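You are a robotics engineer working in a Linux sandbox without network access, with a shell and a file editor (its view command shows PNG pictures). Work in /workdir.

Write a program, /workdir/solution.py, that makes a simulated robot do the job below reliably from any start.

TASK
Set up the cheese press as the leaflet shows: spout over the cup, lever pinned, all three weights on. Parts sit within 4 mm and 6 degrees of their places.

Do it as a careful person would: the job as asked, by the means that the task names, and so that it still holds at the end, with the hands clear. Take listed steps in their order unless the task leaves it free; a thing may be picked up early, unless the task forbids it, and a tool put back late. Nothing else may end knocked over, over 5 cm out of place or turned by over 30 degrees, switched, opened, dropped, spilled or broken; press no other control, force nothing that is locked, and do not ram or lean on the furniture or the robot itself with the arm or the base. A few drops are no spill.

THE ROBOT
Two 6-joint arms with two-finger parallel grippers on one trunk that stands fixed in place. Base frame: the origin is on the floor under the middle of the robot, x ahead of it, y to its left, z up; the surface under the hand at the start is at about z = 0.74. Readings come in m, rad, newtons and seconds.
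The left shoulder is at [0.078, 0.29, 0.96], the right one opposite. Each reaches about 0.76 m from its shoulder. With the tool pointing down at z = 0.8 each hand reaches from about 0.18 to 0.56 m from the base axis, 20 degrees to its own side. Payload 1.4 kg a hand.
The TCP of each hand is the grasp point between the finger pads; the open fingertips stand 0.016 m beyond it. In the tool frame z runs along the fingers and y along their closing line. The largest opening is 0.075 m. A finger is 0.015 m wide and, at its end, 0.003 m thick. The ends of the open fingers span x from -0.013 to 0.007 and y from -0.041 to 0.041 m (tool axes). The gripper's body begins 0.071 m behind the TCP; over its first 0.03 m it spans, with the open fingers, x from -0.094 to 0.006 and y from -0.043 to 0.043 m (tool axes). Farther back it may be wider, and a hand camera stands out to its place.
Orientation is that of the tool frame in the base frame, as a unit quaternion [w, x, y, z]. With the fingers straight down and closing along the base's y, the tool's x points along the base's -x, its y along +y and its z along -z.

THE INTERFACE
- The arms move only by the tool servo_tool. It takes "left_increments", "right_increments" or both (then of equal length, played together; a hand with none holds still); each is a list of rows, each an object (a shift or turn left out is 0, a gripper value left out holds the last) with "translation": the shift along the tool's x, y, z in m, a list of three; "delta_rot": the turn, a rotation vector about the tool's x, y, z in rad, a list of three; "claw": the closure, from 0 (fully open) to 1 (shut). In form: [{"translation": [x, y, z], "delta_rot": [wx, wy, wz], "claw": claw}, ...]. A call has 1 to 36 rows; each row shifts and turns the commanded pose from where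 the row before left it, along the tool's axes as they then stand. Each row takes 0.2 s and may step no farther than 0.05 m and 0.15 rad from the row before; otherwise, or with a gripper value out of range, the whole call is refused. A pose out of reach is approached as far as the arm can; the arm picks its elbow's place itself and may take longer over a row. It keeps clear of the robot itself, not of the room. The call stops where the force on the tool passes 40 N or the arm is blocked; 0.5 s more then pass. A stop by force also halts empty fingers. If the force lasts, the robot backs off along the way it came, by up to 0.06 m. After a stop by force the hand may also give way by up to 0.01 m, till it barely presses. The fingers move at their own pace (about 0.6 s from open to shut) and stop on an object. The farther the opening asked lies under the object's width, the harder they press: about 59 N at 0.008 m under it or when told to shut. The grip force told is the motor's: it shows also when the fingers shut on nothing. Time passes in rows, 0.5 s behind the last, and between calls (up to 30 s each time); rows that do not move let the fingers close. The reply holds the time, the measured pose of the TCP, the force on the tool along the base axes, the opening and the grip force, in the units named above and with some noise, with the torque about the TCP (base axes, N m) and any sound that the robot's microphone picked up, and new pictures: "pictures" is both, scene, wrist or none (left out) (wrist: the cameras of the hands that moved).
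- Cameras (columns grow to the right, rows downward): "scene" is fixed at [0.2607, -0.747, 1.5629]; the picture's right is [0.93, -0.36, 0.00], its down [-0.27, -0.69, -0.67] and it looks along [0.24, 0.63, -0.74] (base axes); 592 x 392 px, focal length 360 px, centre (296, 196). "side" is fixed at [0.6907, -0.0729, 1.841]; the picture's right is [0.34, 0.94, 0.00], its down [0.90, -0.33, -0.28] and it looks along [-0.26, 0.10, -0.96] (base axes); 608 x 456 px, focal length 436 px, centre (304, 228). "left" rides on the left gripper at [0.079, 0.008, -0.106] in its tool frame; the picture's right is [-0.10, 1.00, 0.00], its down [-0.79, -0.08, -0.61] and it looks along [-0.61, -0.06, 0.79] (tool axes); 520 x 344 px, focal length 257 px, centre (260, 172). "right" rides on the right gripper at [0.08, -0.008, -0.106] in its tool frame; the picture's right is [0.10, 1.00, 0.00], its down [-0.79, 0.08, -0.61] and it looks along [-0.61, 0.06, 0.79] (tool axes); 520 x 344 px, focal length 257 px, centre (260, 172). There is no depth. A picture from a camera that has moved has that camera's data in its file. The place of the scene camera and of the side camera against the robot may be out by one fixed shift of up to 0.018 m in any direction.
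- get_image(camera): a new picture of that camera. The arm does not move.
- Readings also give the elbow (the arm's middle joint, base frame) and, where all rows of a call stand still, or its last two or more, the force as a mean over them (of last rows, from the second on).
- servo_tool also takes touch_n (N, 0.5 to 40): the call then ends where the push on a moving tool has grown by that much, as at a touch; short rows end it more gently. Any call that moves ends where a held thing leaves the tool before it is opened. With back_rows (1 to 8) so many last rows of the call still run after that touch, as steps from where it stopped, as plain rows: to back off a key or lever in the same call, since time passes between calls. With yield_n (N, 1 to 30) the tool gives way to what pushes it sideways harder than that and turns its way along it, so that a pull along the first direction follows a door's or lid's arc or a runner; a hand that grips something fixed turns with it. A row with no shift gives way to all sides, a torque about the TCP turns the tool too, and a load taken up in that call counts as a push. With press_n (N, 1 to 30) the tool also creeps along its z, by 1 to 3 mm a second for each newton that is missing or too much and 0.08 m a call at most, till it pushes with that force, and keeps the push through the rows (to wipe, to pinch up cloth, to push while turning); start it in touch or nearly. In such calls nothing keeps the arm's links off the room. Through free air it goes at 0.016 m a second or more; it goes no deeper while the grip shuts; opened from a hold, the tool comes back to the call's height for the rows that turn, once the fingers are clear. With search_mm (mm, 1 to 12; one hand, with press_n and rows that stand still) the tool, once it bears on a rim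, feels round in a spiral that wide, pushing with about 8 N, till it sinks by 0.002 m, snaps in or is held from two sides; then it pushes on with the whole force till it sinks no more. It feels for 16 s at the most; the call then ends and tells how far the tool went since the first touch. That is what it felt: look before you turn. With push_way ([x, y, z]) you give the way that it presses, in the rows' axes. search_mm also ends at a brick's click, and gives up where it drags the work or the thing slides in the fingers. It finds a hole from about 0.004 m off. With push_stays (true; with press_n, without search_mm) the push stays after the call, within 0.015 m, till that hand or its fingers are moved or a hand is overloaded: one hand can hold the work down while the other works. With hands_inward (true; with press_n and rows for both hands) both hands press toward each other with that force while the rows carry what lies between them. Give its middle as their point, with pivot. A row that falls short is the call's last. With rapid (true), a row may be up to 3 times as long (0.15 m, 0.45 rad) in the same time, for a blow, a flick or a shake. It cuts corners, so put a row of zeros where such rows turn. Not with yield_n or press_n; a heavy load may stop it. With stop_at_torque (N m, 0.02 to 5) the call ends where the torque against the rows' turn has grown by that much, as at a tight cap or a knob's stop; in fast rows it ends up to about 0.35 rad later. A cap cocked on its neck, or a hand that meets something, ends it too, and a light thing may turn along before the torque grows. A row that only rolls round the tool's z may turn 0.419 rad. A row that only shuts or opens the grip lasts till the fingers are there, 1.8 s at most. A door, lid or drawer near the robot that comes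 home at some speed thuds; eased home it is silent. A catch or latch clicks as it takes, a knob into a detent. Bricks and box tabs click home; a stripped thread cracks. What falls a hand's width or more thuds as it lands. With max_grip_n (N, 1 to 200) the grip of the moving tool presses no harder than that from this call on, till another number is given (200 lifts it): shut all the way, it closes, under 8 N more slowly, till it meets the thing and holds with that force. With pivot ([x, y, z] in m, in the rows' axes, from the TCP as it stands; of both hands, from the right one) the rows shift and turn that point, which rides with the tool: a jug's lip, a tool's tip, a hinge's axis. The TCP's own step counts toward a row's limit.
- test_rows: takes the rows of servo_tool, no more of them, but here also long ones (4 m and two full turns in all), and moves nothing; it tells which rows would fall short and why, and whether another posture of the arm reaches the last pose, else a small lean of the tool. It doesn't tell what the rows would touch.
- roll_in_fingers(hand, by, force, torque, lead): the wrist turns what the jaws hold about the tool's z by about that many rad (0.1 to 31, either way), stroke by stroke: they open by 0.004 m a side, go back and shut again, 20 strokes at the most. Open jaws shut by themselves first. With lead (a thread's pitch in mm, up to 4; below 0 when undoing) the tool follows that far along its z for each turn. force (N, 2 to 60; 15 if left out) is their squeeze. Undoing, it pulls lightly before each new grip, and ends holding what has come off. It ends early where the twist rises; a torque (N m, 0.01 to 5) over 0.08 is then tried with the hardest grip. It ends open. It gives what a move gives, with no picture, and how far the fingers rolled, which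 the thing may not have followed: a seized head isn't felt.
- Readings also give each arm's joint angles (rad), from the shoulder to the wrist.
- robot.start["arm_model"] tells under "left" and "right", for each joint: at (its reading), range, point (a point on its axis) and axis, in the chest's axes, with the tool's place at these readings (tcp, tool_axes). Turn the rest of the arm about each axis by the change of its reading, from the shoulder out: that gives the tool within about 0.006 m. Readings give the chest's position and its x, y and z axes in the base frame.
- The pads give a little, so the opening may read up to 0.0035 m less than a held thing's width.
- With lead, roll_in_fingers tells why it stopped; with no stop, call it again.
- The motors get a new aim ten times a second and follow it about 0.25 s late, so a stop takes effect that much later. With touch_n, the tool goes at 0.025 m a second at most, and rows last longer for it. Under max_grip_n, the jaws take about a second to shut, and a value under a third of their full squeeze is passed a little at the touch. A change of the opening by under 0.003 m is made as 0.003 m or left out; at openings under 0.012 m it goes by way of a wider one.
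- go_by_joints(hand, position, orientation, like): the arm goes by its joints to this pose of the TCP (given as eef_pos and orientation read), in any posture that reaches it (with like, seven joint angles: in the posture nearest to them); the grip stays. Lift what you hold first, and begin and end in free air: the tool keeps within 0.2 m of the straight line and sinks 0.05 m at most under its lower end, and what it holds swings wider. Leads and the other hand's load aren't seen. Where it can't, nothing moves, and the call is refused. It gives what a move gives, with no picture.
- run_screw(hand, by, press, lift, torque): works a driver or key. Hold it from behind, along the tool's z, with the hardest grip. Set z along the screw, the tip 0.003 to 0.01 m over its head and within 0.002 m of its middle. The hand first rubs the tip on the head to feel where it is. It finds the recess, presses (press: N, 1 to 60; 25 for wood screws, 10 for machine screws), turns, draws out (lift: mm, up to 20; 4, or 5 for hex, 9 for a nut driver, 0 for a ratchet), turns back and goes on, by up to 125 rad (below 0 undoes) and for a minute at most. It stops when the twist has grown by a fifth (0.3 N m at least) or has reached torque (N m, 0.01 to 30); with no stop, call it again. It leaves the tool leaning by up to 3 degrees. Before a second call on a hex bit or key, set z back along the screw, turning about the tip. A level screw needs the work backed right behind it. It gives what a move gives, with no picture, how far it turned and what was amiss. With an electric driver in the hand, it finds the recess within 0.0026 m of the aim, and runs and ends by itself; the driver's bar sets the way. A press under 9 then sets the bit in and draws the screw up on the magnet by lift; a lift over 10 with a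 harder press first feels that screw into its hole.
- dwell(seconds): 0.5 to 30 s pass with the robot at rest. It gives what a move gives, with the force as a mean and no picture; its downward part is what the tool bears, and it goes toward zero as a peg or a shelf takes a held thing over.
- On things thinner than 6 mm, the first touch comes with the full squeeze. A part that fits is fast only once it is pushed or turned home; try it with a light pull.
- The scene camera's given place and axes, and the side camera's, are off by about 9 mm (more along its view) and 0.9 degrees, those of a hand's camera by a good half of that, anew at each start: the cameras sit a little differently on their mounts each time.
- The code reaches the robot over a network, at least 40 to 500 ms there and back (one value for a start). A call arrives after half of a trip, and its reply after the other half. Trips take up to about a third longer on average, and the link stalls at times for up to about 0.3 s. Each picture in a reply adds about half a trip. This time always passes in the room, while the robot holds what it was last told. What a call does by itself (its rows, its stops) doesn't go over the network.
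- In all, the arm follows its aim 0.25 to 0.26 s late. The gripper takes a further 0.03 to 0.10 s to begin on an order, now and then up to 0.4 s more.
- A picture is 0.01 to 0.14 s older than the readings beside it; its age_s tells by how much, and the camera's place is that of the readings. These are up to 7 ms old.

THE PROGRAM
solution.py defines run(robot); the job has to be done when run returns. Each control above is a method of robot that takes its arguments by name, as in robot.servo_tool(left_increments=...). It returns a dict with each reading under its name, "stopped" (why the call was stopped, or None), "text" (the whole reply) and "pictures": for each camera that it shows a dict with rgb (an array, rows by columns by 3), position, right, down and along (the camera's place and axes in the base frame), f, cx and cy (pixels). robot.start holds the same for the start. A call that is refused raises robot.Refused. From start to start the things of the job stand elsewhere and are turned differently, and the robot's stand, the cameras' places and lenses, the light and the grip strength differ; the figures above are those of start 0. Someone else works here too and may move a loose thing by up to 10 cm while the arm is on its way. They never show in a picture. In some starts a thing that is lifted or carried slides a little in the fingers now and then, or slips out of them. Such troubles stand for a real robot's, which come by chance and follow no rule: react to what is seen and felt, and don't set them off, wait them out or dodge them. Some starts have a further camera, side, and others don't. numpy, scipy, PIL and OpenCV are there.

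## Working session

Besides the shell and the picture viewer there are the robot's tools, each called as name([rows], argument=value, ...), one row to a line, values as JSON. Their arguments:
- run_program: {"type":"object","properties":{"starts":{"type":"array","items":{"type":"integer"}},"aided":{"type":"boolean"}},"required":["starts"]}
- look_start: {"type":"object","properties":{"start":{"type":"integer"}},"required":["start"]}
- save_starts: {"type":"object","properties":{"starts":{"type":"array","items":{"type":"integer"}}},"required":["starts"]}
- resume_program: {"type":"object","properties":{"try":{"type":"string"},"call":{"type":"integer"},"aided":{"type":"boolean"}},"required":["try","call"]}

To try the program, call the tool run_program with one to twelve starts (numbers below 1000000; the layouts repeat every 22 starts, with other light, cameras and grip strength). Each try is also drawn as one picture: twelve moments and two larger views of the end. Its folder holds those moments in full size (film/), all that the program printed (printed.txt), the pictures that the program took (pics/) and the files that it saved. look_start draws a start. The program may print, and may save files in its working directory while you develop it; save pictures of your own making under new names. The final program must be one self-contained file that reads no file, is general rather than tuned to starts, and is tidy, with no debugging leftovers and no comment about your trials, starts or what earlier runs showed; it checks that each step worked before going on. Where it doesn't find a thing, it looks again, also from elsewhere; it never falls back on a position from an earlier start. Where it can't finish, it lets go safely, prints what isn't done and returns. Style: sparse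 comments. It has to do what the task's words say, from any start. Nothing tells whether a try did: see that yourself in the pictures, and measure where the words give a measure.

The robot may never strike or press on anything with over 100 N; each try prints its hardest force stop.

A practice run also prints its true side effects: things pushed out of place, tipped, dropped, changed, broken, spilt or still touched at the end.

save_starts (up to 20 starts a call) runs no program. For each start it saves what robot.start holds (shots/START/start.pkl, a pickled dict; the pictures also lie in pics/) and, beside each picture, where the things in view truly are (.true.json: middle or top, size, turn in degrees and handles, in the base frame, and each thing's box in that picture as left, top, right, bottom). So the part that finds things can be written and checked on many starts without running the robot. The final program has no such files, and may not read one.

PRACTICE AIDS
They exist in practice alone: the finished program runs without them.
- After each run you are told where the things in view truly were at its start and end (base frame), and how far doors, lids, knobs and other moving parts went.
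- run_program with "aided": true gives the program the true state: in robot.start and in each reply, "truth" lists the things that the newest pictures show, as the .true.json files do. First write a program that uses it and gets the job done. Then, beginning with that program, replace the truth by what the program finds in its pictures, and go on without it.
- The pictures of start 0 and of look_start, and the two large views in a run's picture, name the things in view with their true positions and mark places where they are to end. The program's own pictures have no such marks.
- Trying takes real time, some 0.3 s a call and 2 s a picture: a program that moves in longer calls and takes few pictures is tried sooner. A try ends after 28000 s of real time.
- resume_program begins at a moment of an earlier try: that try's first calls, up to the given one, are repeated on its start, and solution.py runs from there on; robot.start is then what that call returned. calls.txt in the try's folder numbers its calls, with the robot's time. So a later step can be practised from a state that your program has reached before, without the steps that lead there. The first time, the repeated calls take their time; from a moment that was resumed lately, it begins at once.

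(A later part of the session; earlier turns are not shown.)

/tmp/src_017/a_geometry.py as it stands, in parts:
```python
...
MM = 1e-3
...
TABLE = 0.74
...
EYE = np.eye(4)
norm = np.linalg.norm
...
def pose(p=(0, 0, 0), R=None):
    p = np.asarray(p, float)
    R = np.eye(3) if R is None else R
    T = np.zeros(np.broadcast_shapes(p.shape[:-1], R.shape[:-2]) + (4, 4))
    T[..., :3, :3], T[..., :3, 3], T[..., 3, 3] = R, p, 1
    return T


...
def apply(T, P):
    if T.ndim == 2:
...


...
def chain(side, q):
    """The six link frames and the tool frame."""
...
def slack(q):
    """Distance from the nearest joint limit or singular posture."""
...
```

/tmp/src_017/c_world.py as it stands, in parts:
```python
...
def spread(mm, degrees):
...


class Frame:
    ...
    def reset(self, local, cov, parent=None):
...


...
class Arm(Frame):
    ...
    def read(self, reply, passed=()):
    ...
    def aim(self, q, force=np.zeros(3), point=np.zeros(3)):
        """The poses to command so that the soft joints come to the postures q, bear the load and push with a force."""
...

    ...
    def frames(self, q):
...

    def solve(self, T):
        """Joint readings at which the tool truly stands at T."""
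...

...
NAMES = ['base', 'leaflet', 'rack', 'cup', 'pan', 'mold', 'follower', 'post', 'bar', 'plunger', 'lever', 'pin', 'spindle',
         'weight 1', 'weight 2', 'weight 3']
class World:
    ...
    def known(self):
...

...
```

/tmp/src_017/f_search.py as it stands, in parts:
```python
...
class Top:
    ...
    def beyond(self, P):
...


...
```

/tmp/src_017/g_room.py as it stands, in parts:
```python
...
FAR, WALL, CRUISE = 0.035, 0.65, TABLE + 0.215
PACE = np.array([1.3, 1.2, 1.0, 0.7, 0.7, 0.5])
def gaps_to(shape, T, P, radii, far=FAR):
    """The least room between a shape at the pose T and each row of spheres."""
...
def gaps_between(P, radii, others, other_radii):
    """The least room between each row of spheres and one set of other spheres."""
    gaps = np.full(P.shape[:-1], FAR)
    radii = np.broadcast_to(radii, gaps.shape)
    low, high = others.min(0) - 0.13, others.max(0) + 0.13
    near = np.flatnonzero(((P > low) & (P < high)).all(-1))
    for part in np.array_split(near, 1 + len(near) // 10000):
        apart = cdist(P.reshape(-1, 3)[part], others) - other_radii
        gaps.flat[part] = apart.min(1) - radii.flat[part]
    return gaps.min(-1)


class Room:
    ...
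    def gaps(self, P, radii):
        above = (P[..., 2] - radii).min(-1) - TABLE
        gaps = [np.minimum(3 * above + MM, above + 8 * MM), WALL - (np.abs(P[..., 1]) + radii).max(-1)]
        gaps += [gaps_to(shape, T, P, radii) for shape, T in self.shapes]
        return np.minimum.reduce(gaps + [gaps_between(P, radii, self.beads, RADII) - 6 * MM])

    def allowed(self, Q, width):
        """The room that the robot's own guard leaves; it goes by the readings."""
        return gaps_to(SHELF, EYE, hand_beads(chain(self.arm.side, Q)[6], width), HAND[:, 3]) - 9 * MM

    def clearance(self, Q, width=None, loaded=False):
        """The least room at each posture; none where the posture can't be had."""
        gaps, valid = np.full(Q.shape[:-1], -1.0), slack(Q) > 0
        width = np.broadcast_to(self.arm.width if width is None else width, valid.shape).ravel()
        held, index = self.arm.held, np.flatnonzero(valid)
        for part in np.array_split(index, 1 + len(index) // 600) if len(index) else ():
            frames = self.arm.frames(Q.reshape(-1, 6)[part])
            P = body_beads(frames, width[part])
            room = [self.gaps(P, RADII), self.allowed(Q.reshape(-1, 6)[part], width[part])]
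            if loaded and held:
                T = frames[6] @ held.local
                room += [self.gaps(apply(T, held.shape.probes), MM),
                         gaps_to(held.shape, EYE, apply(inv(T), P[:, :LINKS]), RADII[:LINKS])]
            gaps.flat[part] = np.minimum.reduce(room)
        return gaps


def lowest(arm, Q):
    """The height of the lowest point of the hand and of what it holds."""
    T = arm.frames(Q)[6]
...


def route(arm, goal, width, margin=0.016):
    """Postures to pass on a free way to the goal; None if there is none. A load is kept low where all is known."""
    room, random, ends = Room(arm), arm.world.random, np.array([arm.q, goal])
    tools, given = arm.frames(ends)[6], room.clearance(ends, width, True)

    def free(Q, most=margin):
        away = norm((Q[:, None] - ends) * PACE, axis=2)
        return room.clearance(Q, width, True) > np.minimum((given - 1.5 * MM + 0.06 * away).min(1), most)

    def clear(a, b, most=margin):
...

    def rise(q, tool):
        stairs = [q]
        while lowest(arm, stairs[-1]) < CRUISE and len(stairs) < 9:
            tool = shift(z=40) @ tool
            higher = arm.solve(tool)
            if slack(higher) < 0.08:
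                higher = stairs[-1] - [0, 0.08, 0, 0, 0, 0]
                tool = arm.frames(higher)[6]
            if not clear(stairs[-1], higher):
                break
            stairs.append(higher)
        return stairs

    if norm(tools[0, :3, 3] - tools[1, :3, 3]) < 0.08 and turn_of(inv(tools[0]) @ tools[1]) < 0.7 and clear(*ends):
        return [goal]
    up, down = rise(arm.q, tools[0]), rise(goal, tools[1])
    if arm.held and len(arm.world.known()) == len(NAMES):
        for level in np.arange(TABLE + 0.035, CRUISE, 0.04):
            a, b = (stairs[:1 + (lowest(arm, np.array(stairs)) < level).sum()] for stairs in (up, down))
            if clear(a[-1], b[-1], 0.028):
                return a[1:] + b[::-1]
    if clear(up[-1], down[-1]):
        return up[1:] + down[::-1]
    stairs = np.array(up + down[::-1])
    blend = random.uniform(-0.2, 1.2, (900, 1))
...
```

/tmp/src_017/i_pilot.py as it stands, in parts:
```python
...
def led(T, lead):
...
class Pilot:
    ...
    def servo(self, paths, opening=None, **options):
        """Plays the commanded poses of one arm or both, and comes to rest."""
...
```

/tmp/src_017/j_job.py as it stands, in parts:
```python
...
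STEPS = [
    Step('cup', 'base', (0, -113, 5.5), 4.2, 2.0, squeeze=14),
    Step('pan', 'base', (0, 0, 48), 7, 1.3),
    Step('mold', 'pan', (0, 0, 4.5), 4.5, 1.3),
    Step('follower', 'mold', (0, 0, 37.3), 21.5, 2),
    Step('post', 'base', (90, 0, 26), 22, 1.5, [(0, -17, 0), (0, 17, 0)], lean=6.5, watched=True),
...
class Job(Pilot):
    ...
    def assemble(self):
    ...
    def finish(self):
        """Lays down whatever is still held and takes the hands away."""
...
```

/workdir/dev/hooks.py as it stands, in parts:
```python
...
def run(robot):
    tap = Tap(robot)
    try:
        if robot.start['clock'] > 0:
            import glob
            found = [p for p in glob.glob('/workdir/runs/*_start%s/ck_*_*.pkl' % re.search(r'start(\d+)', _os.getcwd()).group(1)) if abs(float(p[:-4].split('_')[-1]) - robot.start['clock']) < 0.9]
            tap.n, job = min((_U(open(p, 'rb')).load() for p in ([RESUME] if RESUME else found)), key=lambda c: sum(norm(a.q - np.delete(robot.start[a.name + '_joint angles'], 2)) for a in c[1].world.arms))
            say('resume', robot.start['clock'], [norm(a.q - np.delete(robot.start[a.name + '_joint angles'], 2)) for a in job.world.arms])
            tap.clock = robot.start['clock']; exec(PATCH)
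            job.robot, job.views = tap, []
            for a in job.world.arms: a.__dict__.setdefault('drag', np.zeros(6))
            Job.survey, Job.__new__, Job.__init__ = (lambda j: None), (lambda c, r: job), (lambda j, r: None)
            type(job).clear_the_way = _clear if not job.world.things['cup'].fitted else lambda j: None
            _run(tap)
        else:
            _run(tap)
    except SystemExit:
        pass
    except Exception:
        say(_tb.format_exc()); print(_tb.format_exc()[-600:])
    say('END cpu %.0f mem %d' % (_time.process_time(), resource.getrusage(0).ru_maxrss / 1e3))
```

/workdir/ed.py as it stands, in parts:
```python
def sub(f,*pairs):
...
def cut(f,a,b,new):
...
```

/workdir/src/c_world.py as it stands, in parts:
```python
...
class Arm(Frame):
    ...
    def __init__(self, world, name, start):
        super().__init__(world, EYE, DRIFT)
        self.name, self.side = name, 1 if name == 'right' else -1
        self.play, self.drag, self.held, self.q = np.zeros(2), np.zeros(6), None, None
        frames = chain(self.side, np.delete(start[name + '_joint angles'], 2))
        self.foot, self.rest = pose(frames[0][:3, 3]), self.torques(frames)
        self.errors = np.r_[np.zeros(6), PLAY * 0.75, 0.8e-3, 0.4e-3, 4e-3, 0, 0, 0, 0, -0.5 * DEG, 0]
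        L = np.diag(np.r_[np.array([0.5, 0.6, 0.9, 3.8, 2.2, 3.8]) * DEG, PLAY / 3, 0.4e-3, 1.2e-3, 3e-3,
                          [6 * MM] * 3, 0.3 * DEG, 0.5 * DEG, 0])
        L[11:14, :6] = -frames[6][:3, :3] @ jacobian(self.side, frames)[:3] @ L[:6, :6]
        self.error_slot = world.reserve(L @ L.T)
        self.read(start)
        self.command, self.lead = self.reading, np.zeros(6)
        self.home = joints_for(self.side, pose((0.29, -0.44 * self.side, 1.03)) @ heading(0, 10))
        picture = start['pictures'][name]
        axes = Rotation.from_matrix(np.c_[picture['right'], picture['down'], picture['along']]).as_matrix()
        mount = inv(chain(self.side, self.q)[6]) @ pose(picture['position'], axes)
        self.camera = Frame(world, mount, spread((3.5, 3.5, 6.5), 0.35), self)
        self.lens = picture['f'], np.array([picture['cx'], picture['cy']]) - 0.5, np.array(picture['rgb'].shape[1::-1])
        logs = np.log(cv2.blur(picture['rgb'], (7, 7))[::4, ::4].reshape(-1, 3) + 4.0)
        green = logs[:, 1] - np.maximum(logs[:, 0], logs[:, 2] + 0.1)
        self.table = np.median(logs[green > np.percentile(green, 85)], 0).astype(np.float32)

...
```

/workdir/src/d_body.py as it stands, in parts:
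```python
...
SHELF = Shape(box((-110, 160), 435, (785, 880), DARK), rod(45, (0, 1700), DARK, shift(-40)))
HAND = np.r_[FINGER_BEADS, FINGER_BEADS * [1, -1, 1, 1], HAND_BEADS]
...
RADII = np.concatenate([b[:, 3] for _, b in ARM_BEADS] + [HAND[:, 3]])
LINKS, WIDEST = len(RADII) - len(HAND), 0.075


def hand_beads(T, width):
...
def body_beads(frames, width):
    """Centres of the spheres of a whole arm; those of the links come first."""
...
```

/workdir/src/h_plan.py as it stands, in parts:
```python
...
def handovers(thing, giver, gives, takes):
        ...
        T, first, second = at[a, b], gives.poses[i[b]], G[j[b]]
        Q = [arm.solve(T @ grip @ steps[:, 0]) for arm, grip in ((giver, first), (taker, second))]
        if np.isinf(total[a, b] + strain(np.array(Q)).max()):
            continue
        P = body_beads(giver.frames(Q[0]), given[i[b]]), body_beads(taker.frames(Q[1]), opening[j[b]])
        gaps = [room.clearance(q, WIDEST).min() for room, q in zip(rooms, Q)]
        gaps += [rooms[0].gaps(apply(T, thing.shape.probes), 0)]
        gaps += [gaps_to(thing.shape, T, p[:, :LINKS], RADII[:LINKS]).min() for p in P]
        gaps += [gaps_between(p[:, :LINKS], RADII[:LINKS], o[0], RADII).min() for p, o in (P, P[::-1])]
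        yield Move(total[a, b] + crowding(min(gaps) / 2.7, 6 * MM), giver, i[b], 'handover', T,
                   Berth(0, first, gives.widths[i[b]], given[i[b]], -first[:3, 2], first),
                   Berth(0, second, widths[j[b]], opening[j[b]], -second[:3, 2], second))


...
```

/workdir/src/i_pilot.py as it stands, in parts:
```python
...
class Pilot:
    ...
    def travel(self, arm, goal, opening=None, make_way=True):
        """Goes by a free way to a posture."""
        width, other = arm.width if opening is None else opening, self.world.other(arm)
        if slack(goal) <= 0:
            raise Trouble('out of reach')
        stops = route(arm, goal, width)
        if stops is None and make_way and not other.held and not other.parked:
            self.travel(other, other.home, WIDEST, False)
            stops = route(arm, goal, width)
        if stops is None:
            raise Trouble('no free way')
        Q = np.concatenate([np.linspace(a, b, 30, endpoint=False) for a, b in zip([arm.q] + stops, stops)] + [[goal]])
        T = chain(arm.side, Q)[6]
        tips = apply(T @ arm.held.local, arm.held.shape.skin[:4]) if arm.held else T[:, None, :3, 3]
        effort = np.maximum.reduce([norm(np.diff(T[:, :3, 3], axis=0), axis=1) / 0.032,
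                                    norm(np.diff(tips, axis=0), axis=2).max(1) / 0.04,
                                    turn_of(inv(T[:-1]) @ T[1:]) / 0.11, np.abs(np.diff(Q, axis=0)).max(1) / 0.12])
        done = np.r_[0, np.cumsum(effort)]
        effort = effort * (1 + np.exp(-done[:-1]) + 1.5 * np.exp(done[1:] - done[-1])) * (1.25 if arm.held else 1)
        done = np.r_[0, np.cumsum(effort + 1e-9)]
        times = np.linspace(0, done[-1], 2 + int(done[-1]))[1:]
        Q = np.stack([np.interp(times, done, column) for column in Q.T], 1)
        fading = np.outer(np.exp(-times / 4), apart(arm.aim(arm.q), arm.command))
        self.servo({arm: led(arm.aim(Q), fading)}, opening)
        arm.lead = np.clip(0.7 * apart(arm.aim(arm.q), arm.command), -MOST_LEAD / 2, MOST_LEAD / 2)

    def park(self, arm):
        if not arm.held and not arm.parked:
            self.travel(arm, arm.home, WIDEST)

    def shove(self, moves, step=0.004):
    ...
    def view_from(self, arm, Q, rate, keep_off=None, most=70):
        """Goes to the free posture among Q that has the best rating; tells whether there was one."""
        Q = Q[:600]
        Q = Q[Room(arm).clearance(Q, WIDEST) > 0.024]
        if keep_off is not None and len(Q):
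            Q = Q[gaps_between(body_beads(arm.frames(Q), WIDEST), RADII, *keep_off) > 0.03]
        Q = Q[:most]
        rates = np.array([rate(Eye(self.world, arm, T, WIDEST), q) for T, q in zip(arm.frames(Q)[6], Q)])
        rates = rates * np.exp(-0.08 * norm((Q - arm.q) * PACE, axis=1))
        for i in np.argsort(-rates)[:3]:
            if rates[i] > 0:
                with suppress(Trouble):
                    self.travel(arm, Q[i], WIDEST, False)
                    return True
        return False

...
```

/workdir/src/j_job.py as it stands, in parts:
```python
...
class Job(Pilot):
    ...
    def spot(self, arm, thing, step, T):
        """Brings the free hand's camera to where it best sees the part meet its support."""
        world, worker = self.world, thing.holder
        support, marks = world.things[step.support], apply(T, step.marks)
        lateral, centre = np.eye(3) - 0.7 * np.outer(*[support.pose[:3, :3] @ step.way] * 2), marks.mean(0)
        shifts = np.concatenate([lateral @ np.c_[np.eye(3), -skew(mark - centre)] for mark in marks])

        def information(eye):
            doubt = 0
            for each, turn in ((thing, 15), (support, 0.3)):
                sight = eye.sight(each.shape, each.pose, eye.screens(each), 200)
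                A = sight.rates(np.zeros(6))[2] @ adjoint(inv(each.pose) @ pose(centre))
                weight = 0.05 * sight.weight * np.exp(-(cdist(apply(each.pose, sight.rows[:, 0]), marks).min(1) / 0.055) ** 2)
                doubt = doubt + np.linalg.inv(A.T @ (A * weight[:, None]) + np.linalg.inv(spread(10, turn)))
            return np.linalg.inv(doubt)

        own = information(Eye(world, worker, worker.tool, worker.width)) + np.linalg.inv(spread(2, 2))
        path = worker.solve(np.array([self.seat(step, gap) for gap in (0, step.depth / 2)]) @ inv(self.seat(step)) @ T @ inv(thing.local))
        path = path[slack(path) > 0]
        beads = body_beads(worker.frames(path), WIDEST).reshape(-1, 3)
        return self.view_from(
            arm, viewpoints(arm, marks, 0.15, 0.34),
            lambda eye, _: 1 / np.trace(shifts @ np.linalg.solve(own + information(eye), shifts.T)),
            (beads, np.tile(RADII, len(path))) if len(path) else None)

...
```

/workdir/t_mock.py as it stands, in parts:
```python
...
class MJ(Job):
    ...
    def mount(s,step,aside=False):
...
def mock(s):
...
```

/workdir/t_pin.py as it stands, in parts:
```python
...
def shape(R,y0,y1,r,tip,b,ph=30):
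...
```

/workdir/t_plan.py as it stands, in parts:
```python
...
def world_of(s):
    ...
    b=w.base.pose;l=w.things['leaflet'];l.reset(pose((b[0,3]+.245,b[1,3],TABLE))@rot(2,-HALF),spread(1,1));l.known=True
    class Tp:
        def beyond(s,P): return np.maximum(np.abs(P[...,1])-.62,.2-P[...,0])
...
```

```bash
cd /workdir && cat ed.py && python - <<'E'
from ed import *
sub('g_room', '''    def rise(q, tool):''', '''    def connect(nodes, toll, most, patience):
        nodes = np.r_[stairs, nodes[free(nodes, most)][:220]]
        tolls = toll(lowest(arm, nodes))
        cost = (cdist(nodes * PACE, nodes * PACE) + 0.15) * (tolls + tolls[:, None])
        checked = {(k + 1, k) for k in range(len(stairs) - 1) if k + 1 != len(up)}
        for _ in range(patience):
            before = dijkstra(cost, indices=0, return_predecessors=True)[1]
            way = [len(stairs) - 1]
            while way[-1] > 0:
                way.append(before[way[-1]])
            if way[-1] < 0:
                return None
            for a, b in zip(way, way[1:]):
                if (a, b) not in checked and not clear(nodes[a], nodes[b], most):
                    cost[a, b] = cost[b, a] = np.inf
                    break
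                checked.add((a, b))
            else:
                return list(nodes[way[-2::-1]])

    def rise(q, tool):''')
s=open('src/g_room.py').read()
i=s.index("    if arm.held and len(arm.world.known()) == len(NAMES):")
s=s[:i]+'''    stairs, way = np.array(up + down[::-1]), None
    if arm.held and len(arm.world.known()) == len(NAMES):
        T = arm.frames(arm.q + random.random((400, 1)) * (goal - arm.q))[6]
        T[:, :2, 3] += random.normal(0, 0.09, (400, 2))
        T[:, 2, 3] += TABLE + random.uniform(0.035, 0.16, 400) - lowest(arm, arm.solve(T))
        nodes = arm.solve(T[arm.world.top.beyond(T[:, :3, 3]) < -0.05])
        way = connect(nodes[slack(nodes) > 0.1], lambda z: 1 + ((z - TABLE) / 0.06) ** 2, 0.028, 120)
    if not way and clear(up[-1], down[-1]):
        way = up[1:] + down[::-1]
    if not way:
        blend = random.uniform(-0.2, 1.2, (900, 1))
        nodes = up[-1] + blend * (down[-1] - up[-1]) + random.normal(0, 0.55, (900, 6)) * random.random((900, 1)) ** 0.7
        way = connect(nodes[slack(nodes) > 0.1][:400], lambda z: 0.5 + np.clip((CRUISE - z) / 0.06, 0, 3), margin, 400)
    return way or (route(arm, goal, width, margin / 2) if margin > 0.01 else None)
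'''
open('src/g_room.py','w').write(s)
sub('d_body', '''LINKS, WIDEST = len(RADII) - len(HAND), 0.075''', '''LINKS, WIDEST = len(RADII) - len(HAND), 0.075
GIRTH = RADII + 0.016 * (np.arange(len(RADII)) < LINKS)  # as the robot's guard has the arms''')
sub('g_room', 'others.min(0) - 0.13, others.max(0) + 0.13', 'others.min(0) - 0.16, others.max(0) + 0.16',
'''            room = [self.gaps(P, RADII), self.allowed(Q.reshape(-1, 6)[part], width[part])]''',
'''            room = [self.gaps(P, RADII), self.allowed(Q.reshape(-1, 6)[part], width[part]),
                    gaps_between(P[:, :LINKS], GIRTH[:LINKS], self.beads, GIRTH)]''',
'''        return gaps_to(SHELF, EYE, hand_beads(chain(self.arm.side, Q)[6], width), HAND[:, 3]) - 9 * MM''',
'''        shelf = gaps_to(SHELF, EYE, hand_beads(chain(self.arm.side, Q)[6], width), HAND[:, 3]) - 9 * MM
        return np.minimum.reduce([shelf] + [0.1 * norm((Q - q) * PACE, axis=1) - 4 * MM for q in self.arm.barred])''',
'gaps_between(P, radii, self.beads, RADII) - 6 * MM', 'gaps_between(P, radii, self.beads, np.maximum(GIRTH, RADII + 6 * MM))')
sub('c_world', 'self.command, self.lead = self.reading, np.zeros(6)', 'self.command, self.lead, self.barred = self.reading, np.zeros(6), []')
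sub('i_pilot', '''        self.servo({arm: led(arm.aim(Q), fading)}, opening)
''', '''        try:
            self.servo({arm: led(arm.aim(Q), fading)}, opening)
        except Trouble:
            arm.barred.append(Q[min(norm(Q - arm.q, axis=1).argmin() + 2, len(Q) - 1)])
            raise
        arm.barred = []
''')
sub('h_plan', 'gaps_between(p[:, :LINKS], RADII[:LINKS], o[0], RADII).min()', 'gaps_between(p[:, :LINKS], GIRTH[:LINKS], o[0], GIRTH).min() + 0.012')
sub('i_pilot', "gaps_between(body_beads(arm.frames(Q), WIDEST), RADII, *keep_off) > 0.03", "gaps_between(body_beads(arm.frames(Q), WIDEST), GIRTH, *keep_off) > 0.026")
sub('j_job', "np.tile(RADII, len(path))", "np.tile(GIRTH, len(path))")
E
sed -i "s/a.__dict__.setdefault('drag', np.zeros(6))/a.__dict__.setdefault('drag', np.zeros(6)); a.__dict__.setdefault('barred', [])/" dev/hooks.py rp.py lv.py; grep -n "setdefault" dev/hooks.py rp.py lv.py; cat S.py dv.py | head -60
```

```text
def sub(f,*pairs):
    f=f if '/' in f else '/workdir/src/'+f
    s=open(f).read()
    for a,b in zip(pairs[::2],pairs[1::2]):
        assert s.count(a)==1,(f,a,s.count(a)); s=s.replace(a,b)
    open(f,'w').write(s)
def cut(f,a,b,new):
    f=f if '/' in f else '/workdir/src/'+f
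    s=open(f).read(); assert s.count(a)==1,(f,a,s.count(a)); i=s.index(a); j=s.index(b,i) if b else len(s)
    open(f,'w').write(s[:i]+new+s[j:])
dev/hooks.py:129:            for a in job.world.arms: a.__dict__.setdefault('drag', np.zeros(6)); a.__dict__.setdefault('barred', [])
rp.py:44:            for a in job.world.arms: a.__dict__.setdefault('drag', np.zeros(6)); a.__dict__.setdefault('barred', [])
lv.py:62:    for a in j.world.arms: a.__dict__.setdefault('drag',np.zeros(6))
import sys,types,glob
for _f in sorted(glob.glob('/workdir/src/*.py')): exec(compile(open(_f).read(),_f,'exec'))
np.set_printoptions(precision=2,suppress=True,linewidth=170)
from S import *
from rl import *
from mont import mont
import time
NAME={'cheese press base':'base','guide post':'post','cross bar':'bar','plunger':'plunger','press lever':'lever','pivot pin':'pin','weight spindle':'spindle','iron weight':'weight','follower':'follower','whey cup':'cup','curd mold':'mold','drip pan':'pan'}
def true_poses(things):
    out={};n=0
    for t in sorted(things,key=lambda t:t['centre'][1]):
        k=NAME.get(t['name'])
        if not k: continue
        R=rot(2,t['yaw']*DEG)@rot(1,t['tilt']*DEG);sh=SHAPES[k]
        T=pose(t['centre'])@R@pose(-sh.middle)
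        if not t['tilt'] and k!='pin' and abs(T[2,3]-0.74)<0.0016: T[2,3]=0.74
        if k=='weight': n+=1;k+=f' {n}'
        out[k]=T,t['tilt']
    return out
def overlay(view,things,scale=2,beads=False,dots=True):
    im=cv2.resize(view.rgb,None,fx=scale,fy=scale,interpolation=cv2.INTER_CUBIC)
    for t in things:
        s=view.sight(t.shape,t.pose,view.screens(t),most=500)
        if len(s.rows):
            for (u,v),r in zip((s.project(np.zeros(6))[0]+.5)*scale-.5,s.rim): cv2.circle(im,(int(u*16),int(v*16)),15,(0,255,255) if r else (255,0,255),-1,cv2.LINE_AA,4)
    if beads:
        for T in view.fingers:
            for so in FINGER.solids:
                for u,v in view.pixels(apply(inv(view.pose)@T,so.rows[:,0]))*scale: cv2.circle(im,(int(u),int(v)),1,(0,255,0),-1)
    return np.ascontiguousarray(im[::-1,::-1])

PAL=np.array([(0,130,0),(230,200,130),(230,40,20),(255,230,0),(0,0,0),(255,255,255),(0,0,255),(110,50,30),(130,130,130)],np.uint8)Traceback (most recent call last):
  File "<stdin>", line 2, in <module>
  File "/workdir/ed.py", line 3, in sub
    s=open(f).read()
      ~~~~^^^
FileNotFoundError: [Errno 2] No such file or directory: '/workdir/src/g_room'
```

```bash
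cd /workdir && sed -i "s#'/workdir/src/'+f\$#'/workdir/src/'+f+'.py'*('.' not in f)#" ed.py && cat ed.py && python - <<'E'
from ed import *
sub('g_room', '''    def rise(q, tool):''', '''    def connect(nodes, toll, most, patience):
        nodes = np.r_[stairs, nodes[free(nodes, most)][:220]]
        tolls = toll(lowest(arm, nodes))
        cost = (cdist(nodes * PACE, nodes * PACE) + 0.15) * (tolls + tolls[:, None])
        checked = {(k + 1, k) for k in range(len(stairs) - 1) if k + 1 != len(up)}
        for _ in range(patience):
            before = dijkstra(cost, indices=0, return_predecessors=True)[1]
            way = [len(stairs) - 1]
            while way[-1] > 0:
                way.append(before[way[-1]])
            if way[-1] < 0:
                return None
            for a, b in zip(way, way[1:]):
                if (a, b) not in checked and not clear(nodes[a], nodes[b], most):
                    cost[a, b] = cost[b, a] = np.inf
                    break
                checked.add((a, b))
            else:
                return list(nodes[way[-2::-1]])

    def rise(q, tool):''')
s=open('src/g_room.py').read()
i=s.index("    if arm.held and len(arm.world.known()) == len(NAMES):")
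s=s[:i]+'''    stairs, way = np.array(up + down[::-1]), None
    if arm.held and len(arm.world.known()) == len(NAMES):
        T = arm.frames(arm.q + random.random((400, 1)) * (goal - arm.q))[6]
        T[:, :2, 3] += random.normal(0, 0.09, (400, 2))
        T[:, 2, 3] += TABLE + random.uniform(0.035, 0.16, 400) - lowest(arm, arm.solve(T))
        nodes = arm.solve(T[arm.world.top.beyond(T[:, :3, 3]) < -0.05])
        way = connect(nodes[slack(nodes) > 0.1], lambda z: 1 + ((z - TABLE) / 0.06) ** 2, 0.028, 120)
    if not way and clear(up[-1], down[-1]):
        way = up[1:] + down[::-1]
    if not way:
        blend = random.uniform(-0.2, 1.2, (900, 1))
        nodes = up[-1] + blend * (down[-1] - up[-1]) + random.normal(0, 0.55, (900, 6)) * random.random((900, 1)) ** 0.7
        way = connect(nodes[slack(nodes) > 0.1][:400], lambda z: 0.5 + np.clip((CRUISE - z) / 0.06, 0, 3), margin, 400)
    return way or (route(arm, goal, width, margin / 2) if margin > 0.01 else None)
'''
open('src/g_room.py','w').write(s)
sub('d_body', '''LINKS, WIDEST = len(RADII) - len(HAND), 0.075''', '''LINKS, WIDEST = len(RADII) - len(HAND), 0.075
GIRTH = RADII + 0.016 * (np.arange(len(RADII)) < LINKS)  # as the robot's guard has the arms''')
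sub('g_room', 'others.min(0) - 0.13, others.max(0) + 0.13', 'others.min(0) - 0.16, others.max(0) + 0.16',
'''            room = [self.gaps(P, RADII), self.allowed(Q.reshape(-1, 6)[part], width[part])]''',
'''            room = [self.gaps(P, RADII), self.allowed(Q.reshape(-1, 6)[part], width[part]),
                    gaps_between(P[:, :LINKS], GIRTH[:LINKS], self.beads, GIRTH)]''',
'''        return gaps_to(SHELF, EYE, hand_beads(chain(self.arm.side, Q)[6], width), HAND[:, 3]) - 9 * MM''',
'''        shelf = gaps_to(SHELF, EYE, hand_beads(chain(self.arm.side, Q)[6], width), HAND[:, 3]) - 9 * MM
        return np.minimum.reduce([shelf] + [0.1 * norm((Q - q) * PACE, axis=1) - 4 * MM for q in self.arm.barred])''',
'gaps_between(P, radii, self.beads, RADII) - 6 * MM', 'gaps_between(P, radii, self.beads, np.maximum(GIRTH, RADII + 6 * MM))')
sub('c_world', 'self.command, self.lead = self.reading, np.zeros(6)', 'self.command, self.lead, self.barred = self.reading, np.zeros(6), []')
sub('i_pilot', '''        self.servo({arm: led(arm.aim(Q), fading)}, opening)
''', '''        try:
            self.servo({arm: led(arm.aim(Q), fading)}, opening)
        except Trouble:
            arm.barred.append(Q[min(norm(Q - arm.q, axis=1).argmin() + 2, len(Q) - 1)])
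            raise
        arm.barred = []
''')
sub('h_plan', 'gaps_between(p[:, :LINKS], RADII[:LINKS], o[0], RADII).min()', 'gaps_between(p[:, :LINKS], GIRTH[:LINKS], o[0], GIRTH).min() + 0.012')
sub('i_pilot', "gaps_between(body_beads(arm.frames(Q), WIDEST), RADII, *keep_off) > 0.03", "gaps_between(body_beads(arm.frames(Q), WIDEST), GIRTH, *keep_off) > 0.026")
sub('j_job', "np.tile(RADII, len(path))", "np.tile(GIRTH, len(path))")
sub('./lv.py', "a.__dict__.setdefault('drag',np.zeros(6))", "a.__dict__.setdefault('drag',np.zeros(6)); a.__dict__.setdefault('barred',[])")
E
cat > t_low.py <<'E'
"""t_low.py L..: mock job; prints, for each loaded travel, the greatest height of the load's lowest point, the time and the cpu"""
from t_mock import *
_rt=M.route
def rt(arm,goal,width,*a):
    t0=time.process_time(); r=_rt(arm,goal,width,*a)
    if arm.held and r and not a:
        Q=np.concatenate([np.linspace(x,y,10) for x,y in zip([arm.q]+r,r)]); z=apply(arm.frames(Q)[6]@arm.held.local,arm.held.shape.probes)[...,2].min(-1)-TABLE
        L=norm(np.diff(arm.frames(Q)[6][:,:3,3],axis=0),axis=1).sum()
        LOG.append('%s %.0f/%.0f L%.0f n%d %.1fs'%(arm.held.name[:3],z.max()*1e3,max(z[0],z[-1])*1e3,L*100,len(r),time.process_time()-t0))
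    return r
M.route=rt; LOG=[]
for s in map(int,sys.argv[1:]):
    LOG.clear(); t0=time.process_time(); j=mock(s)
    try: j.assemble(); j.finish()
    except Trouble as e: j.out.append('STOP %s'%e)
    print('L%d %.0fs cpu %.0f left %s | '%(s,j.robot.clock,time.process_time()-t0,[st.name for st in STEPS if not j.world.things[st.name].fitted][:1])+' | '.join(j.out),'\n   ',' | '.join(LOG),flush=True)
E
export OMP_NUM_THREADS=1 OPENBLAS_NUM_THREADS=1; (python t_low.py 12 0 8 > /tmp/a.txt 2>&1 &  python t_low.py 11 7 1 > /tmp/b.txt 2>&1; wait); cat /tmp/a.txt /tmp/b.txt
```

```text
def sub(f,*pairs):
    f=f if '/' in f else '/workdir/src/'+f+'.py'*('.' not in f)
    s=open(f).read()
    for a,b in zip(pairs[::2],pairs[1::2]):
        assert s.count(a)==1,(f,a,s.count(a)); s=s.replace(a,b)
    open(f,'w').write(s)
def cut(f,a,b,new):
    f=f if '/' in f else '/workdir/src/'+f+'.py'*('.' not in f)
    s=open(f).read(); assert s.count(a)==1,(f,a,s.count(a)); i=s.index(a); j=s.index(b,i) if b else len(s)
    open(f,'w').write(s[:i]+new+s[j:])
L12 728s cpu 25 left [] |  
    cup 245/45 L47 n6 0.0s | pan 333/77 L95 n3 0.2s | mol 245/79 L64 n10 0.1s | fol 258/133 L56 n9 0.0s | pos 248/70 L49 n10 0.1s | bar 260/84 L62 n10 0.1s | bar 285/230 L36 n6 0.0s | plu 268/45 L71 n11 0.0s | plu 245/180 L51 n7 0.0s | lev 237/157 L44 n8 0.0s | lev 270/230 L40 n4 0.0s | pin 225/176 L45 n7 0.0s | spi 245/219 L42 n6 0.0s | wei 280/280 L61 n6 0.0s | wei 280/280 L54 n6 0.0s | wei 280/280 L44 n2 0.1s
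L0 652s cpu 26 left [] |  
    cup 85/45 L20 n2 0.3s | pan 226/77 L66 n3 0.2s | mol 240/79 L69 n10 0.1s | fol 245/133 L56 n9 0.1s | pos 244/70 L83 n10 0.1s | bar 243/230 L58 n6 0.1s | plu 244/180 L76 n7 0.0s | lev 238/230 L48 n7 0.0s | pin 235/43 L65 n11 0.0s | pin 244/176 L58 n7 0.0s | spi 245/219 L30 n6 0.0s | wei 280/280 L59 n6 0.0s | wei 361/280 L52 n3 0.3s | wei 280/280 L41 n3 0.2s
L8 644s cpu 22 left [] |  
    cup 245/45 L49 n6 0.1s | pan 273/77 L82 n3 0.4s | mol 254/79 L64 n10 0.1s | fol 248/133 L59 n9 0.0s | pos 249/70 L80 n10 0.1s | bar 244/230 L60 n6 0.0s | plu 276/180 L51 n3 0.3s | lev 233/230 L52 n7 0.0s | pin 230/176 L42 n4 0.2s | spi 245/219 L29 n6 0.0s | wei 282/280 L71 n2 0.1s | wei 280/280 L59 n9 0.0s | wei 302/280 L57 n2 0.2s
L11 703s cpu 31 left [] |  
    cup 240/45 L54 n3 0.3s | pan 243/77 L78 n3 0.2s | mol 241/79 L69 n10 0.1s | fol 253/133 L58 n9 0.1s | pos 245/70 L49 n10 0.1s | bar 245/105 L56 n9 0.0s | bar 270/230 L44 n5 0.0s | plu 245/180 L52 n7 0.1s | lev 45/45 L4 n1 0.0s | lev 232/230 L51 n7 0.0s | pin 224/176 L38 n7 0.0s | spi 280/219 L52 n6 0.0s | wei 280/280 L55 n6 0.0s | wei 286/280 L44 n3 0.2s | wei 280/280 L39 n3 0.2s
L7 738s cpu 27 left [] |  
    cup 45/45 L14 n1 0.2s | pan 254/77 L75 n4 0.3s | mol 247/79 L68 n10 0.1s | fol 261/133 L57 n9 0.1s | pos 244/70 L78 n10 0.0s | bar 286/120 L66 n9 0.1s | bar 278/230 L37 n5 0.0s | plu 245/180 L44 n7 0.0s | lev 264/190 L49 n8 0.0s | lev 270/230 L26 n3 0.0s | pin 227/43 L73 n11 0.0s | pin 243/176 L47 n7 0.0s | spi 257/45 L61 n11 0.0s | spi 230/219 L49 n6 0.0s | wei 280/280 L65 n6 0.0s | wei 280/280 L58 n2 0.1s | wei 280/280 L41 n6 0.0s
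L1 694s cpu 24 left [] |  
    cup 238/45 L55 n3 0.2s | pan 259/77 L81 n3 0.2s | mol 245/79 L57 n10 0.1s | fol 264/133 L58 n9 0.1s | pos 244/70 L56 n10 0.1s | bar 244/179 L61 n7 0.1s | bar 270/230 L24 n3 0.0s | plu 245/180 L76 n7 0.1s | lev 234/54 L44 n10 0.0s | lev 292/230 L50 n7 0.0s | pin 243/176 L46 n7 0.0s | spi 248/219 L56 n6 0.0s | wei 280/280 L69 n6 0.0s | wei 280/280 L40 n6 0.0s | wei 280/280 L43 n2 0.1s
```

```bash
cd /workdir && python - <<'E'
from ed import *
sub('./t_plan.py', "    class Tp:", "    r=w.things['rack']; r.reset(pose((1.5,0,TABLE)),spread(1,1)); r.known=True\n    class Tp:")
E
export OMP_NUM_THREADS=1 OPENBLAS_NUM_THREADS=1; (python t_low.py 12 0 8 > /tmp/a.txt 2>&1 &  python t_low.py 11 7 1 > /tmp/b.txt 2>&1; wait); cat /tmp/a.txt /tmp/b.txt
```

```text
L12 714s cpu 46 left [] |  
    cup 46/45 L15 n1 0.1s | pan 285/77 L89 n4 3.0s | mol 245/79 L64 n10 2.3s | fol 258/133 L56 n9 2.2s | pos 100/70 L20 n3 0.6s | bar 98/98 L34 n2 0.2s | bar 270/230 L36 n3 1.9s | plu 57/45 L33 n2 1.0s | plu 245/180 L54 n7 1.9s | lev 144/144 L19 n2 0.1s | lev 270/230 L43 n4 1.0s | pin 176/176 L31 n3 1.0s | spi 245/219 L42 n6 0.9s | wei 280/280 L61 n6 1.4s | wei 280/280 L54 n6 1.2s | wei 294/280 L41 n3 1.9s
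L0 629s cpu 47 left [] |  
    cup 45/45 L13 n2 0.1s | pan 229/77 L72 n3 3.0s | mol 240/79 L69 n10 2.1s | fol 245/133 L56 n9 1.8s | pos 91/70 L49 n4 1.5s | bar 243/230 L58 n6 1.9s | plu 244/180 L76 n7 1.9s | lev 238/230 L48 n7 1.0s | pin 114/114 L29 n4 0.6s | pin 256/176 L44 n5 1.6s | spi 245/219 L30 n6 1.2s | wei 280/280 L59 n6 1.4s | wei 289/280 L40 n3 1.5s | wei 280/280 L39 n2 2.2s
L8 643s cpu 46 left [] |  
    cup 59/45 L19 n2 0.3s | pan 304/77 L100 n3 2.4s | mol 254/79 L64 n10 2.6s | fol 248/133 L59 n9 2.0s | pos 92/70 L44 n3 0.9s | bar 244/230 L60 n6 2.6s | plu 261/180 L72 n3 2.6s | lev 233/230 L52 n7 1.4s | pin 262/176 L53 n4 1.6s | spi 245/219 L29 n6 1.0s | wei 287/280 L67 n3 1.6s | wei 280/280 L59 n9 1.5s | wei 280/280 L42 n3 1.9s
L11 701s cpu 50 left [] |  
    cup 46/45 L15 n1 0.2s | pan 232/77 L83 n3 2.8s | mol 241/79 L69 n10 1.9s | fol 157/133 L34 n3 1.5s | pos 85/70 L31 n5 1.0s | bar 248/48 L88 n11 2.7s | bar 284/230 L46 n7 3.2s | plu 245/180 L52 n7 1.8s | lev 177/177 L30 n3 0.2s | lev 270/230 L52 n4 1.1s | pin 176/176 L39 n3 1.1s | spi 280/219 L52 n6 1.0s | wei 280/280 L55 n6 1.3s | wei 285/280 L45 n2 1.7s | wei 284/280 L48 n3 2.0s
L7 754s cpu 50 left [] |  
    cup 45/45 L14 n1 0.2s | pan 239/77 L70 n3 2.9s | mol 247/79 L68 n10 1.8s | fol 261/133 L57 n9 1.9s | pos 244/70 L78 n10 1.6s | bar 90/90 L28 n3 0.3s | bar 270/230 L40 n6 2.7s | plu 245/180 L44 n7 1.9s | lev 135/135 L27 n2 0.1s | lev 270/230 L64 n4 0.8s | pin 43/43 L17 n1 0.1s | pin 176/176 L42 n3 1.3s | spi 45/45 L14 n1 0.1s | spi 233/219 L37 n6 0.8s | wei 280/280 L65 n6 1.5s | wei 294/280 L48 n3 1.7s | wei 280/280 L41 n6 1.9s
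L1 677s cpu 45 left [] |  
    cup 47/45 L19 n1 0.1s | pan 242/77 L71 n3 3.1s | mol 245/79 L57 n10 2.4s | fol 264/133 L58 n9 2.0s | pos 99/70 L28 n3 0.7s | bar 76/76 L30 n2 0.2s | bar 270/230 L46 n3 2.4s | plu 245/180 L76 n7 2.0s | lev 149/149 L19 n3 0.2s | lev 230/230 L31 n2 0.9s | pin 243/176 L46 n7 1.2s | spi 248/219 L56 n6 1.1s | wei 280/280 L69 n6 1.4s | wei 280/280 L40 n6 1.3s | wei 288/280 L47 n2 2.2s
```

```bash
cd /workdir && python - <<'E'
from ed import *
cut('g_room', '    def connect(nodes, toll', '    def rise(q, tool):', '''    def connect(nodes, toll, hop, most, patience):
        nodes = np.r_[stairs, nodes[free(nodes, 1.15 * most)]]
        tolls, length = toll(lowest(arm, nodes)), cdist(nodes * PACE, nodes * PACE)
        cost = (length + 0.15 * hop + length ** 2 / hop) * (tolls + tolls[:, None])
        checked = {(k + 1, k) for k in range(len(stairs) - 1) if k + 1 != len(up)}
        for _ in range(patience):
            before = dijkstra(cost, indices=0, return_predecessors=True)[1]
            way = [len(stairs) - 1]
            while way[-1] > 0:
                way.append(before[way[-1]])
            if way[-1] < 0:
                return None
            blocked = [(a, b) for a, b in zip(way, way[1:]) if (a, b) not in checked and not clear(nodes[a], nodes[b], most)]
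            checked.update(zip(way, way[1:]))
            for a, b in blocked:
                cost[a, b] = cost[b, a] = np.inf
            if not blocked:
                return straightened(list(nodes[way[::-1]]), toll, most)

    def straightened(way, toll, most):
        def price(*stops):
            Q = np.concatenate([np.linspace(a, b, 8) for a, b in zip(stops, stops[1:])])
            return norm(np.diff(Q, axis=0) * PACE, axis=1) @ toll(lowest(arm, Q[1:]))

        for k in [*range(len(way) - 2, 0, -1)] * 2:
            if k < len(way) - 1 and price(way[k - 1], way[k + 1]) < 1.1 * price(*way[k - 1:k + 2]) and clear(way[k - 1], way[k + 1], most):
                del way[k]
        return way[1:]

''')
sub('g_room', '''        T = arm.frames(arm.q + random.random((400, 1)) * (goal - arm.q))[6]
        T[:, :2, 3] += random.normal(0, 0.09, (400, 2))
        T[:, 2, 3] += TABLE + random.uniform(0.035, 0.16, 400) - lowest(arm, arm.solve(T))''',
'''        T = arm.frames(arm.q + random.uniform(-0.1, 1.1, (800, 1)).clip(0, 1) * (goal - arm.q))[6]
        T[:, :2, 3] += random.normal(0, 0.08, (800, 2))
        T[:, 2, 3] += TABLE + 0.035 + 0.24 * random.random(800) ** 1.7 - lowest(arm, arm.solve(T))''',
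'lambda z: 1 + ((z - TABLE) / 0.06) ** 2, 0.028, 120)', 'lambda z: 1 + ((z - TABLE) / 0.07) ** 2, 0.3, 0.026, 20)',
'''connect(nodes[slack(nodes) > 0.1][:400], lambda z: 0.5 + np.clip((CRUISE - z) / 0.06, 0, 3), margin, 400)''',
'''connect(nodes[slack(nodes) > 0.1][:400], lambda z: 0.5 + np.clip((CRUISE - z) / 0.06, 0, 3), 1.5, margin, 200)''')
E
export OMP_NUM_THREADS=1 OPENBLAS_NUM_THREADS=1; (python t_low.py 12 0 8 > /tmp/a.txt 2>&1 &  python t_low.py 11 7 1 > /tmp/b.txt 2>&1; wait); cat /tmp/a.txt /tmp/b.txt
```

```text
L12 698s cpu 33 left [] |  
    cup 46/45 L15 n1 0.3s | pan 88/77 L43 n4 0.4s | mol 245/79 L64 n10 0.7s | fol 145/133 L37 n5 0.5s | pos 107/70 L21 n2 0.5s | bar 100/100 L37 n2 0.4s | bar 252/230 L25 n3 0.7s | plu 67/45 L26 n2 0.3s | plu 245/180 L48 n7 0.7s | lev 170/170 L21 n2 0.2s | lev 240/230 L24 n2 0.3s | pin 176/176 L28 n3 0.3s | spi 245/219 L42 n6 0.4s | wei 280/280 L61 n6 0.6s | wei 280/280 L54 n6 0.5s | wei 288/280 L41 n2 0.8s
L0 650s cpu 35 left [] |  
    cup 45/45 L12 n2 0.3s | pan 89/77 L47 n5 0.6s | mol 240/79 L69 n10 0.7s | fol 159/133 L39 n3 0.7s | pos 244/70 L83 n10 0.6s | bar 254/230 L48 n5 0.4s | plu 244/180 L76 n7 0.7s | lev 238/230 L48 n7 0.5s | pin 243/43 L79 n12 0.4s | pin 196/176 L56 n6 0.6s | spi 245/219 L30 n6 0.5s | wei 280/280 L59 n6 0.6s | wei 279/279 L39 n3 0.7s | wei 294/279 L42 n2 0.7s
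L8 638s cpu 29 left [] |  
    cup 47/45 L19 n2 0.3s | pan 229/77 L70 n3 0.9s | mol 254/79 L64 n10 0.8s | fol 154/133 L35 n3 0.5s | pos 83/70 L47 n5 0.5s | bar 254/230 L48 n3 0.5s | plu 226/180 L63 n6 0.6s | lev 233/230 L52 n7 0.4s | pin 176/176 L43 n5 0.5s | spi 245/219 L29 n6 0.4s | wei 280/280 L79 n2 0.7s | wei 280/280 L59 n9 0.5s | wei 280/280 L45 n3 0.8s
L11 681s cpu 35 left [] |  
    cup 46/45 L15 n1 0.3s | pan 90/77 L54 n3 0.8s | mol 241/79 L69 n10 0.7s | fol 154/133 L34 n3 0.5s | pos 91/70 L24 n5 0.5s | bar 245/107 L75 n9 0.7s | bar 247/230 L28 n4 0.5s | plu 245/180 L52 n7 0.8s | lev 209/209 L39 n4 0.3s | lev 236/230 L37 n3 0.3s | pin 176/176 L28 n3 0.4s | spi 231/219 L39 n3 0.4s | wei 280/280 L56 n6 0.5s | wei 283/280 L40 n3 0.7s | wei 291/280 L36 n2 0.8s
L7 748s cpu 38 left [] |  
    cup 45/45 L14 n1 0.3s | pan 88/77 L49 n3 0.3s | mol 247/79 L68 n10 0.6s | fol 154/133 L31 n4 0.5s | pos 244/70 L78 n10 0.6s | bar 90/90 L29 n3 0.4s | bar 270/230 L55 n6 0.8s | plu 245/180 L44 n7 0.7s | lev 151/151 L26 n2 0.2s | lev 246/230 L47 n4 0.6s | pin 43/43 L34 n4 0.3s | pin 243/176 L39 n7 0.5s | spi 56/45 L52 n4 0.4s | spi 257/219 L48 n2 0.6s | wei 280/280 L65 n6 0.6s | wei 280/280 L55 n3 0.8s | wei 280/280 L41 n6 0.7s
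L1 684s cpu 32 left [] |  
    cup 47/45 L19 n1 0.3s | pan 88/77 L46 n4 0.4s | mol 245/79 L57 n10 0.7s | fol 155/133 L34 n2 0.7s | pos 110/70 L27 n3 0.5s | bar 100/96 L25 n1 0.4s | bar 249/230 L38 n4 0.8s | plu 245/180 L76 n7 0.8s | lev 234/54 L44 n10 0.3s | lev 230/230 L42 n4 0.5s | pin 243/176 L46 n7 0.5s | spi 248/219 L56 n6 0.5s | wei 280/280 L69 n6 0.6s | wei 280/280 L40 n6 0.5s | wei 280/280 L42 n2 1.0s
```

```bash
cd /workdir && cat > t_x.py <<'E'
from t_mock import *
import re
src=open('src/g_room.py').read()
src=src[src.index('def route('):].replace("            checked.update(zip(way, way[1:]))","            checked.update(zip(way, way[1:]))\n            if arm.held and arm.held.name==WHO and hop<1: print(len(nodes),len(up),len(stairs),way,blocked,[(round(norm((nodes[a]-nodes[b])*PACE),2),(room.clearance(np.linspace(nodes[a],nodes[b],6),width,True)*1e3).round()) for a,b in blocked[:1]], given)")
M.WHO=sys.argv[2]
exec(src,M.__dict__)
j=mock(int(sys.argv[1]))
for st in STEPS:
    j.mount(st)
    if st.name==M.WHO: break
E
python t_x.py 12 mold | cut -c1-220
```

```text
313 6 11 [10, np.int32(186), np.int32(128), np.int32(151), np.int32(38), np.int32(170), np.int32(0)] [(10, np.int32(186))] [(np.float64(0.59), array([ 13., -18., -17., -22.,  -7.,  31.]))] [0.04 0.01]
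313 6 11 [10, np.int32(128), np.int32(151), np.int32(38), np.int32(170), np.int32(0)] [(10, np.int32(128))] [(np.float64(0.62), array([ 13., -18., -16., -17.,  -0.,  35.]))] [0.04 0.01]
313 6 11 [10, np.int32(229), np.int32(186), np.int32(128), np.int32(151), np.int32(38), np.int32(170), np.int32(0)] [(10, np.int32(229))] [(np.float64(0.6), array([ 13., -16., -22., -24.,  -8.,  32.]))] [0.04 0.01]
313 6 11 [10, np.int32(44), np.int32(186), np.int32(128), np.int32(151), np.int32(38), np.int32(170), np.int32(0)] [(10, np.int32(44))] [(np.float64(0.58), array([ 13., -17., -17., -21.,  -4.,  35.]))] [0.04 0.01]
313 6 11 [10, np.int32(151), np.int32(38), np.int32(170), np.int32(0)] [(10, np.int32(151))] [(np.float64(0.76), array([ 13., -18., -18., -14.,  16.,  35.]))] [0.04 0.01]
313 6 11 [10, np.int32(121), np.int32(164), np.int32(0)] [(10, np.int32(121))] [(np.float64(0.75), array([ 13., -16., -16., -16.,   0.,  35.]))] [0.04 0.01]
313 6 11 [10, np.int32(193), np.int32(38), np.int32(170), np.int32(0)] [(10, np.int32(193))] [(np.float64(0.74), array([ 13., -16., -16., -14.,   9.,  35.]))] [0.04 0.01]
313 6 11 [10, np.int32(49), np.int32(151), np.int32(38), np.int32(170), np.int32(0)] [(10, np.int32(49))] [(np.float64(0.77), array([ 13., -18., -16., -18.,  28.,  35.]))] [0.04 0.01]
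313 6 11 [10, np.int32(219), np.int32(49), np.int32(151), np.int32(38), np.int32(170), np.int32(0)] [(10, np.int32(219))] [(np.float64(0.7), array([ 13., -17., -20., -18.,  24.,  35.]))] [0.04 0.01]
313 6 11 [10, np.int32(285), np.int32(193), np.int32(38), np.int32(170), np.int32(0)] [(10, np.int32(285))] [(np.float64(0.72), array([ 13., -16., -16., -13.,  11.,  35.]))] [0.04 0.01]
313 6 11 [10, np.int32(191), np.int32(219), np.int32(49), np.int32(151), np.int32(38), np.int32(170), np.int32(0)] [(10, np.int32(191))] [(np.float64(0.72), array([ 13., -17., -20., -20.,  29.,  35.]))] [0.04 0.01]
313 6 11 [10, np.int32(30), np.int32(193), np.int32(38), np.int32(170), np.int32(0)] [(10, np.int32(30))] [(np.float64(0.64), array([ 13., -18., -18., -15.,  11.,  35.]))] [0.04 0.01]
313 6 11 [10, np.int32(38), np.int32(170), np.int32(0)] [(10, np.int32(38))] [(np.float64(0.9), array([ 13., -16., -17., -15.,   2.,  35.]))] [0.04 0.01]
313 6 11 [10, np.int32(248), np.int32(186), np.int32(128), np.int32(151), np.int32(38), np.int32(170), np.int32(0)] [(np.int32(248), np.int32(186))] [(np.float64(0.68), array([ 24.,  -4., -18., -18., -11.,  31.]))] [0.04
313 6 11 [10, np.int32(199), np.int32(219), np.int32(49), np.int32(151), np.int32(38), np.int32(170), np.int32(0)] [(10, np.int32(199))] [(np.float64(0.67), array([ 13., -18., -17., -19.,  25.,  35.]))] [0.04 0.01]
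313 6 11 [10, np.int32(102), np.int32(170), np.int32(0)] [(10, np.int32(102))] [(np.float64(0.86), array([ 13., -17., -17., -16.,   4.,  35.]))] [0.04 0.01]
313 6 11 [10, np.int32(164), np.int32(0)] [(10, np.int32(164))] [(np.float64(0.93), array([ 13., -16., -16., -16.,   6.,  35.]))] [0.04 0.01]
313 6 11 [10, np.int32(167), np.int32(0)] [(10, np.int32(167))] [(np.float64(0.94), array([ 13., -17., -17., -14.,  -1.,  35.]))] [0.04 0.01]
313 6 11 [10, np.int32(137), np.int32(102), np.int32(170), np.int32(0)] [(10, np.int32(137))] [(np.float64(0.69), array([ 13., -15., -17., -18.,  -2.,  31.]))] [0.04 0.01]
313 6 11 [10, np.int32(99), np.int32(193), np.int32(38), np.int32(170), np.int32(0)] [(10, np.int32(99))] [(np.float64(0.66), array([ 13., -18., -18., -12.,  16.,  35.]))] [0.04 0.01]
```

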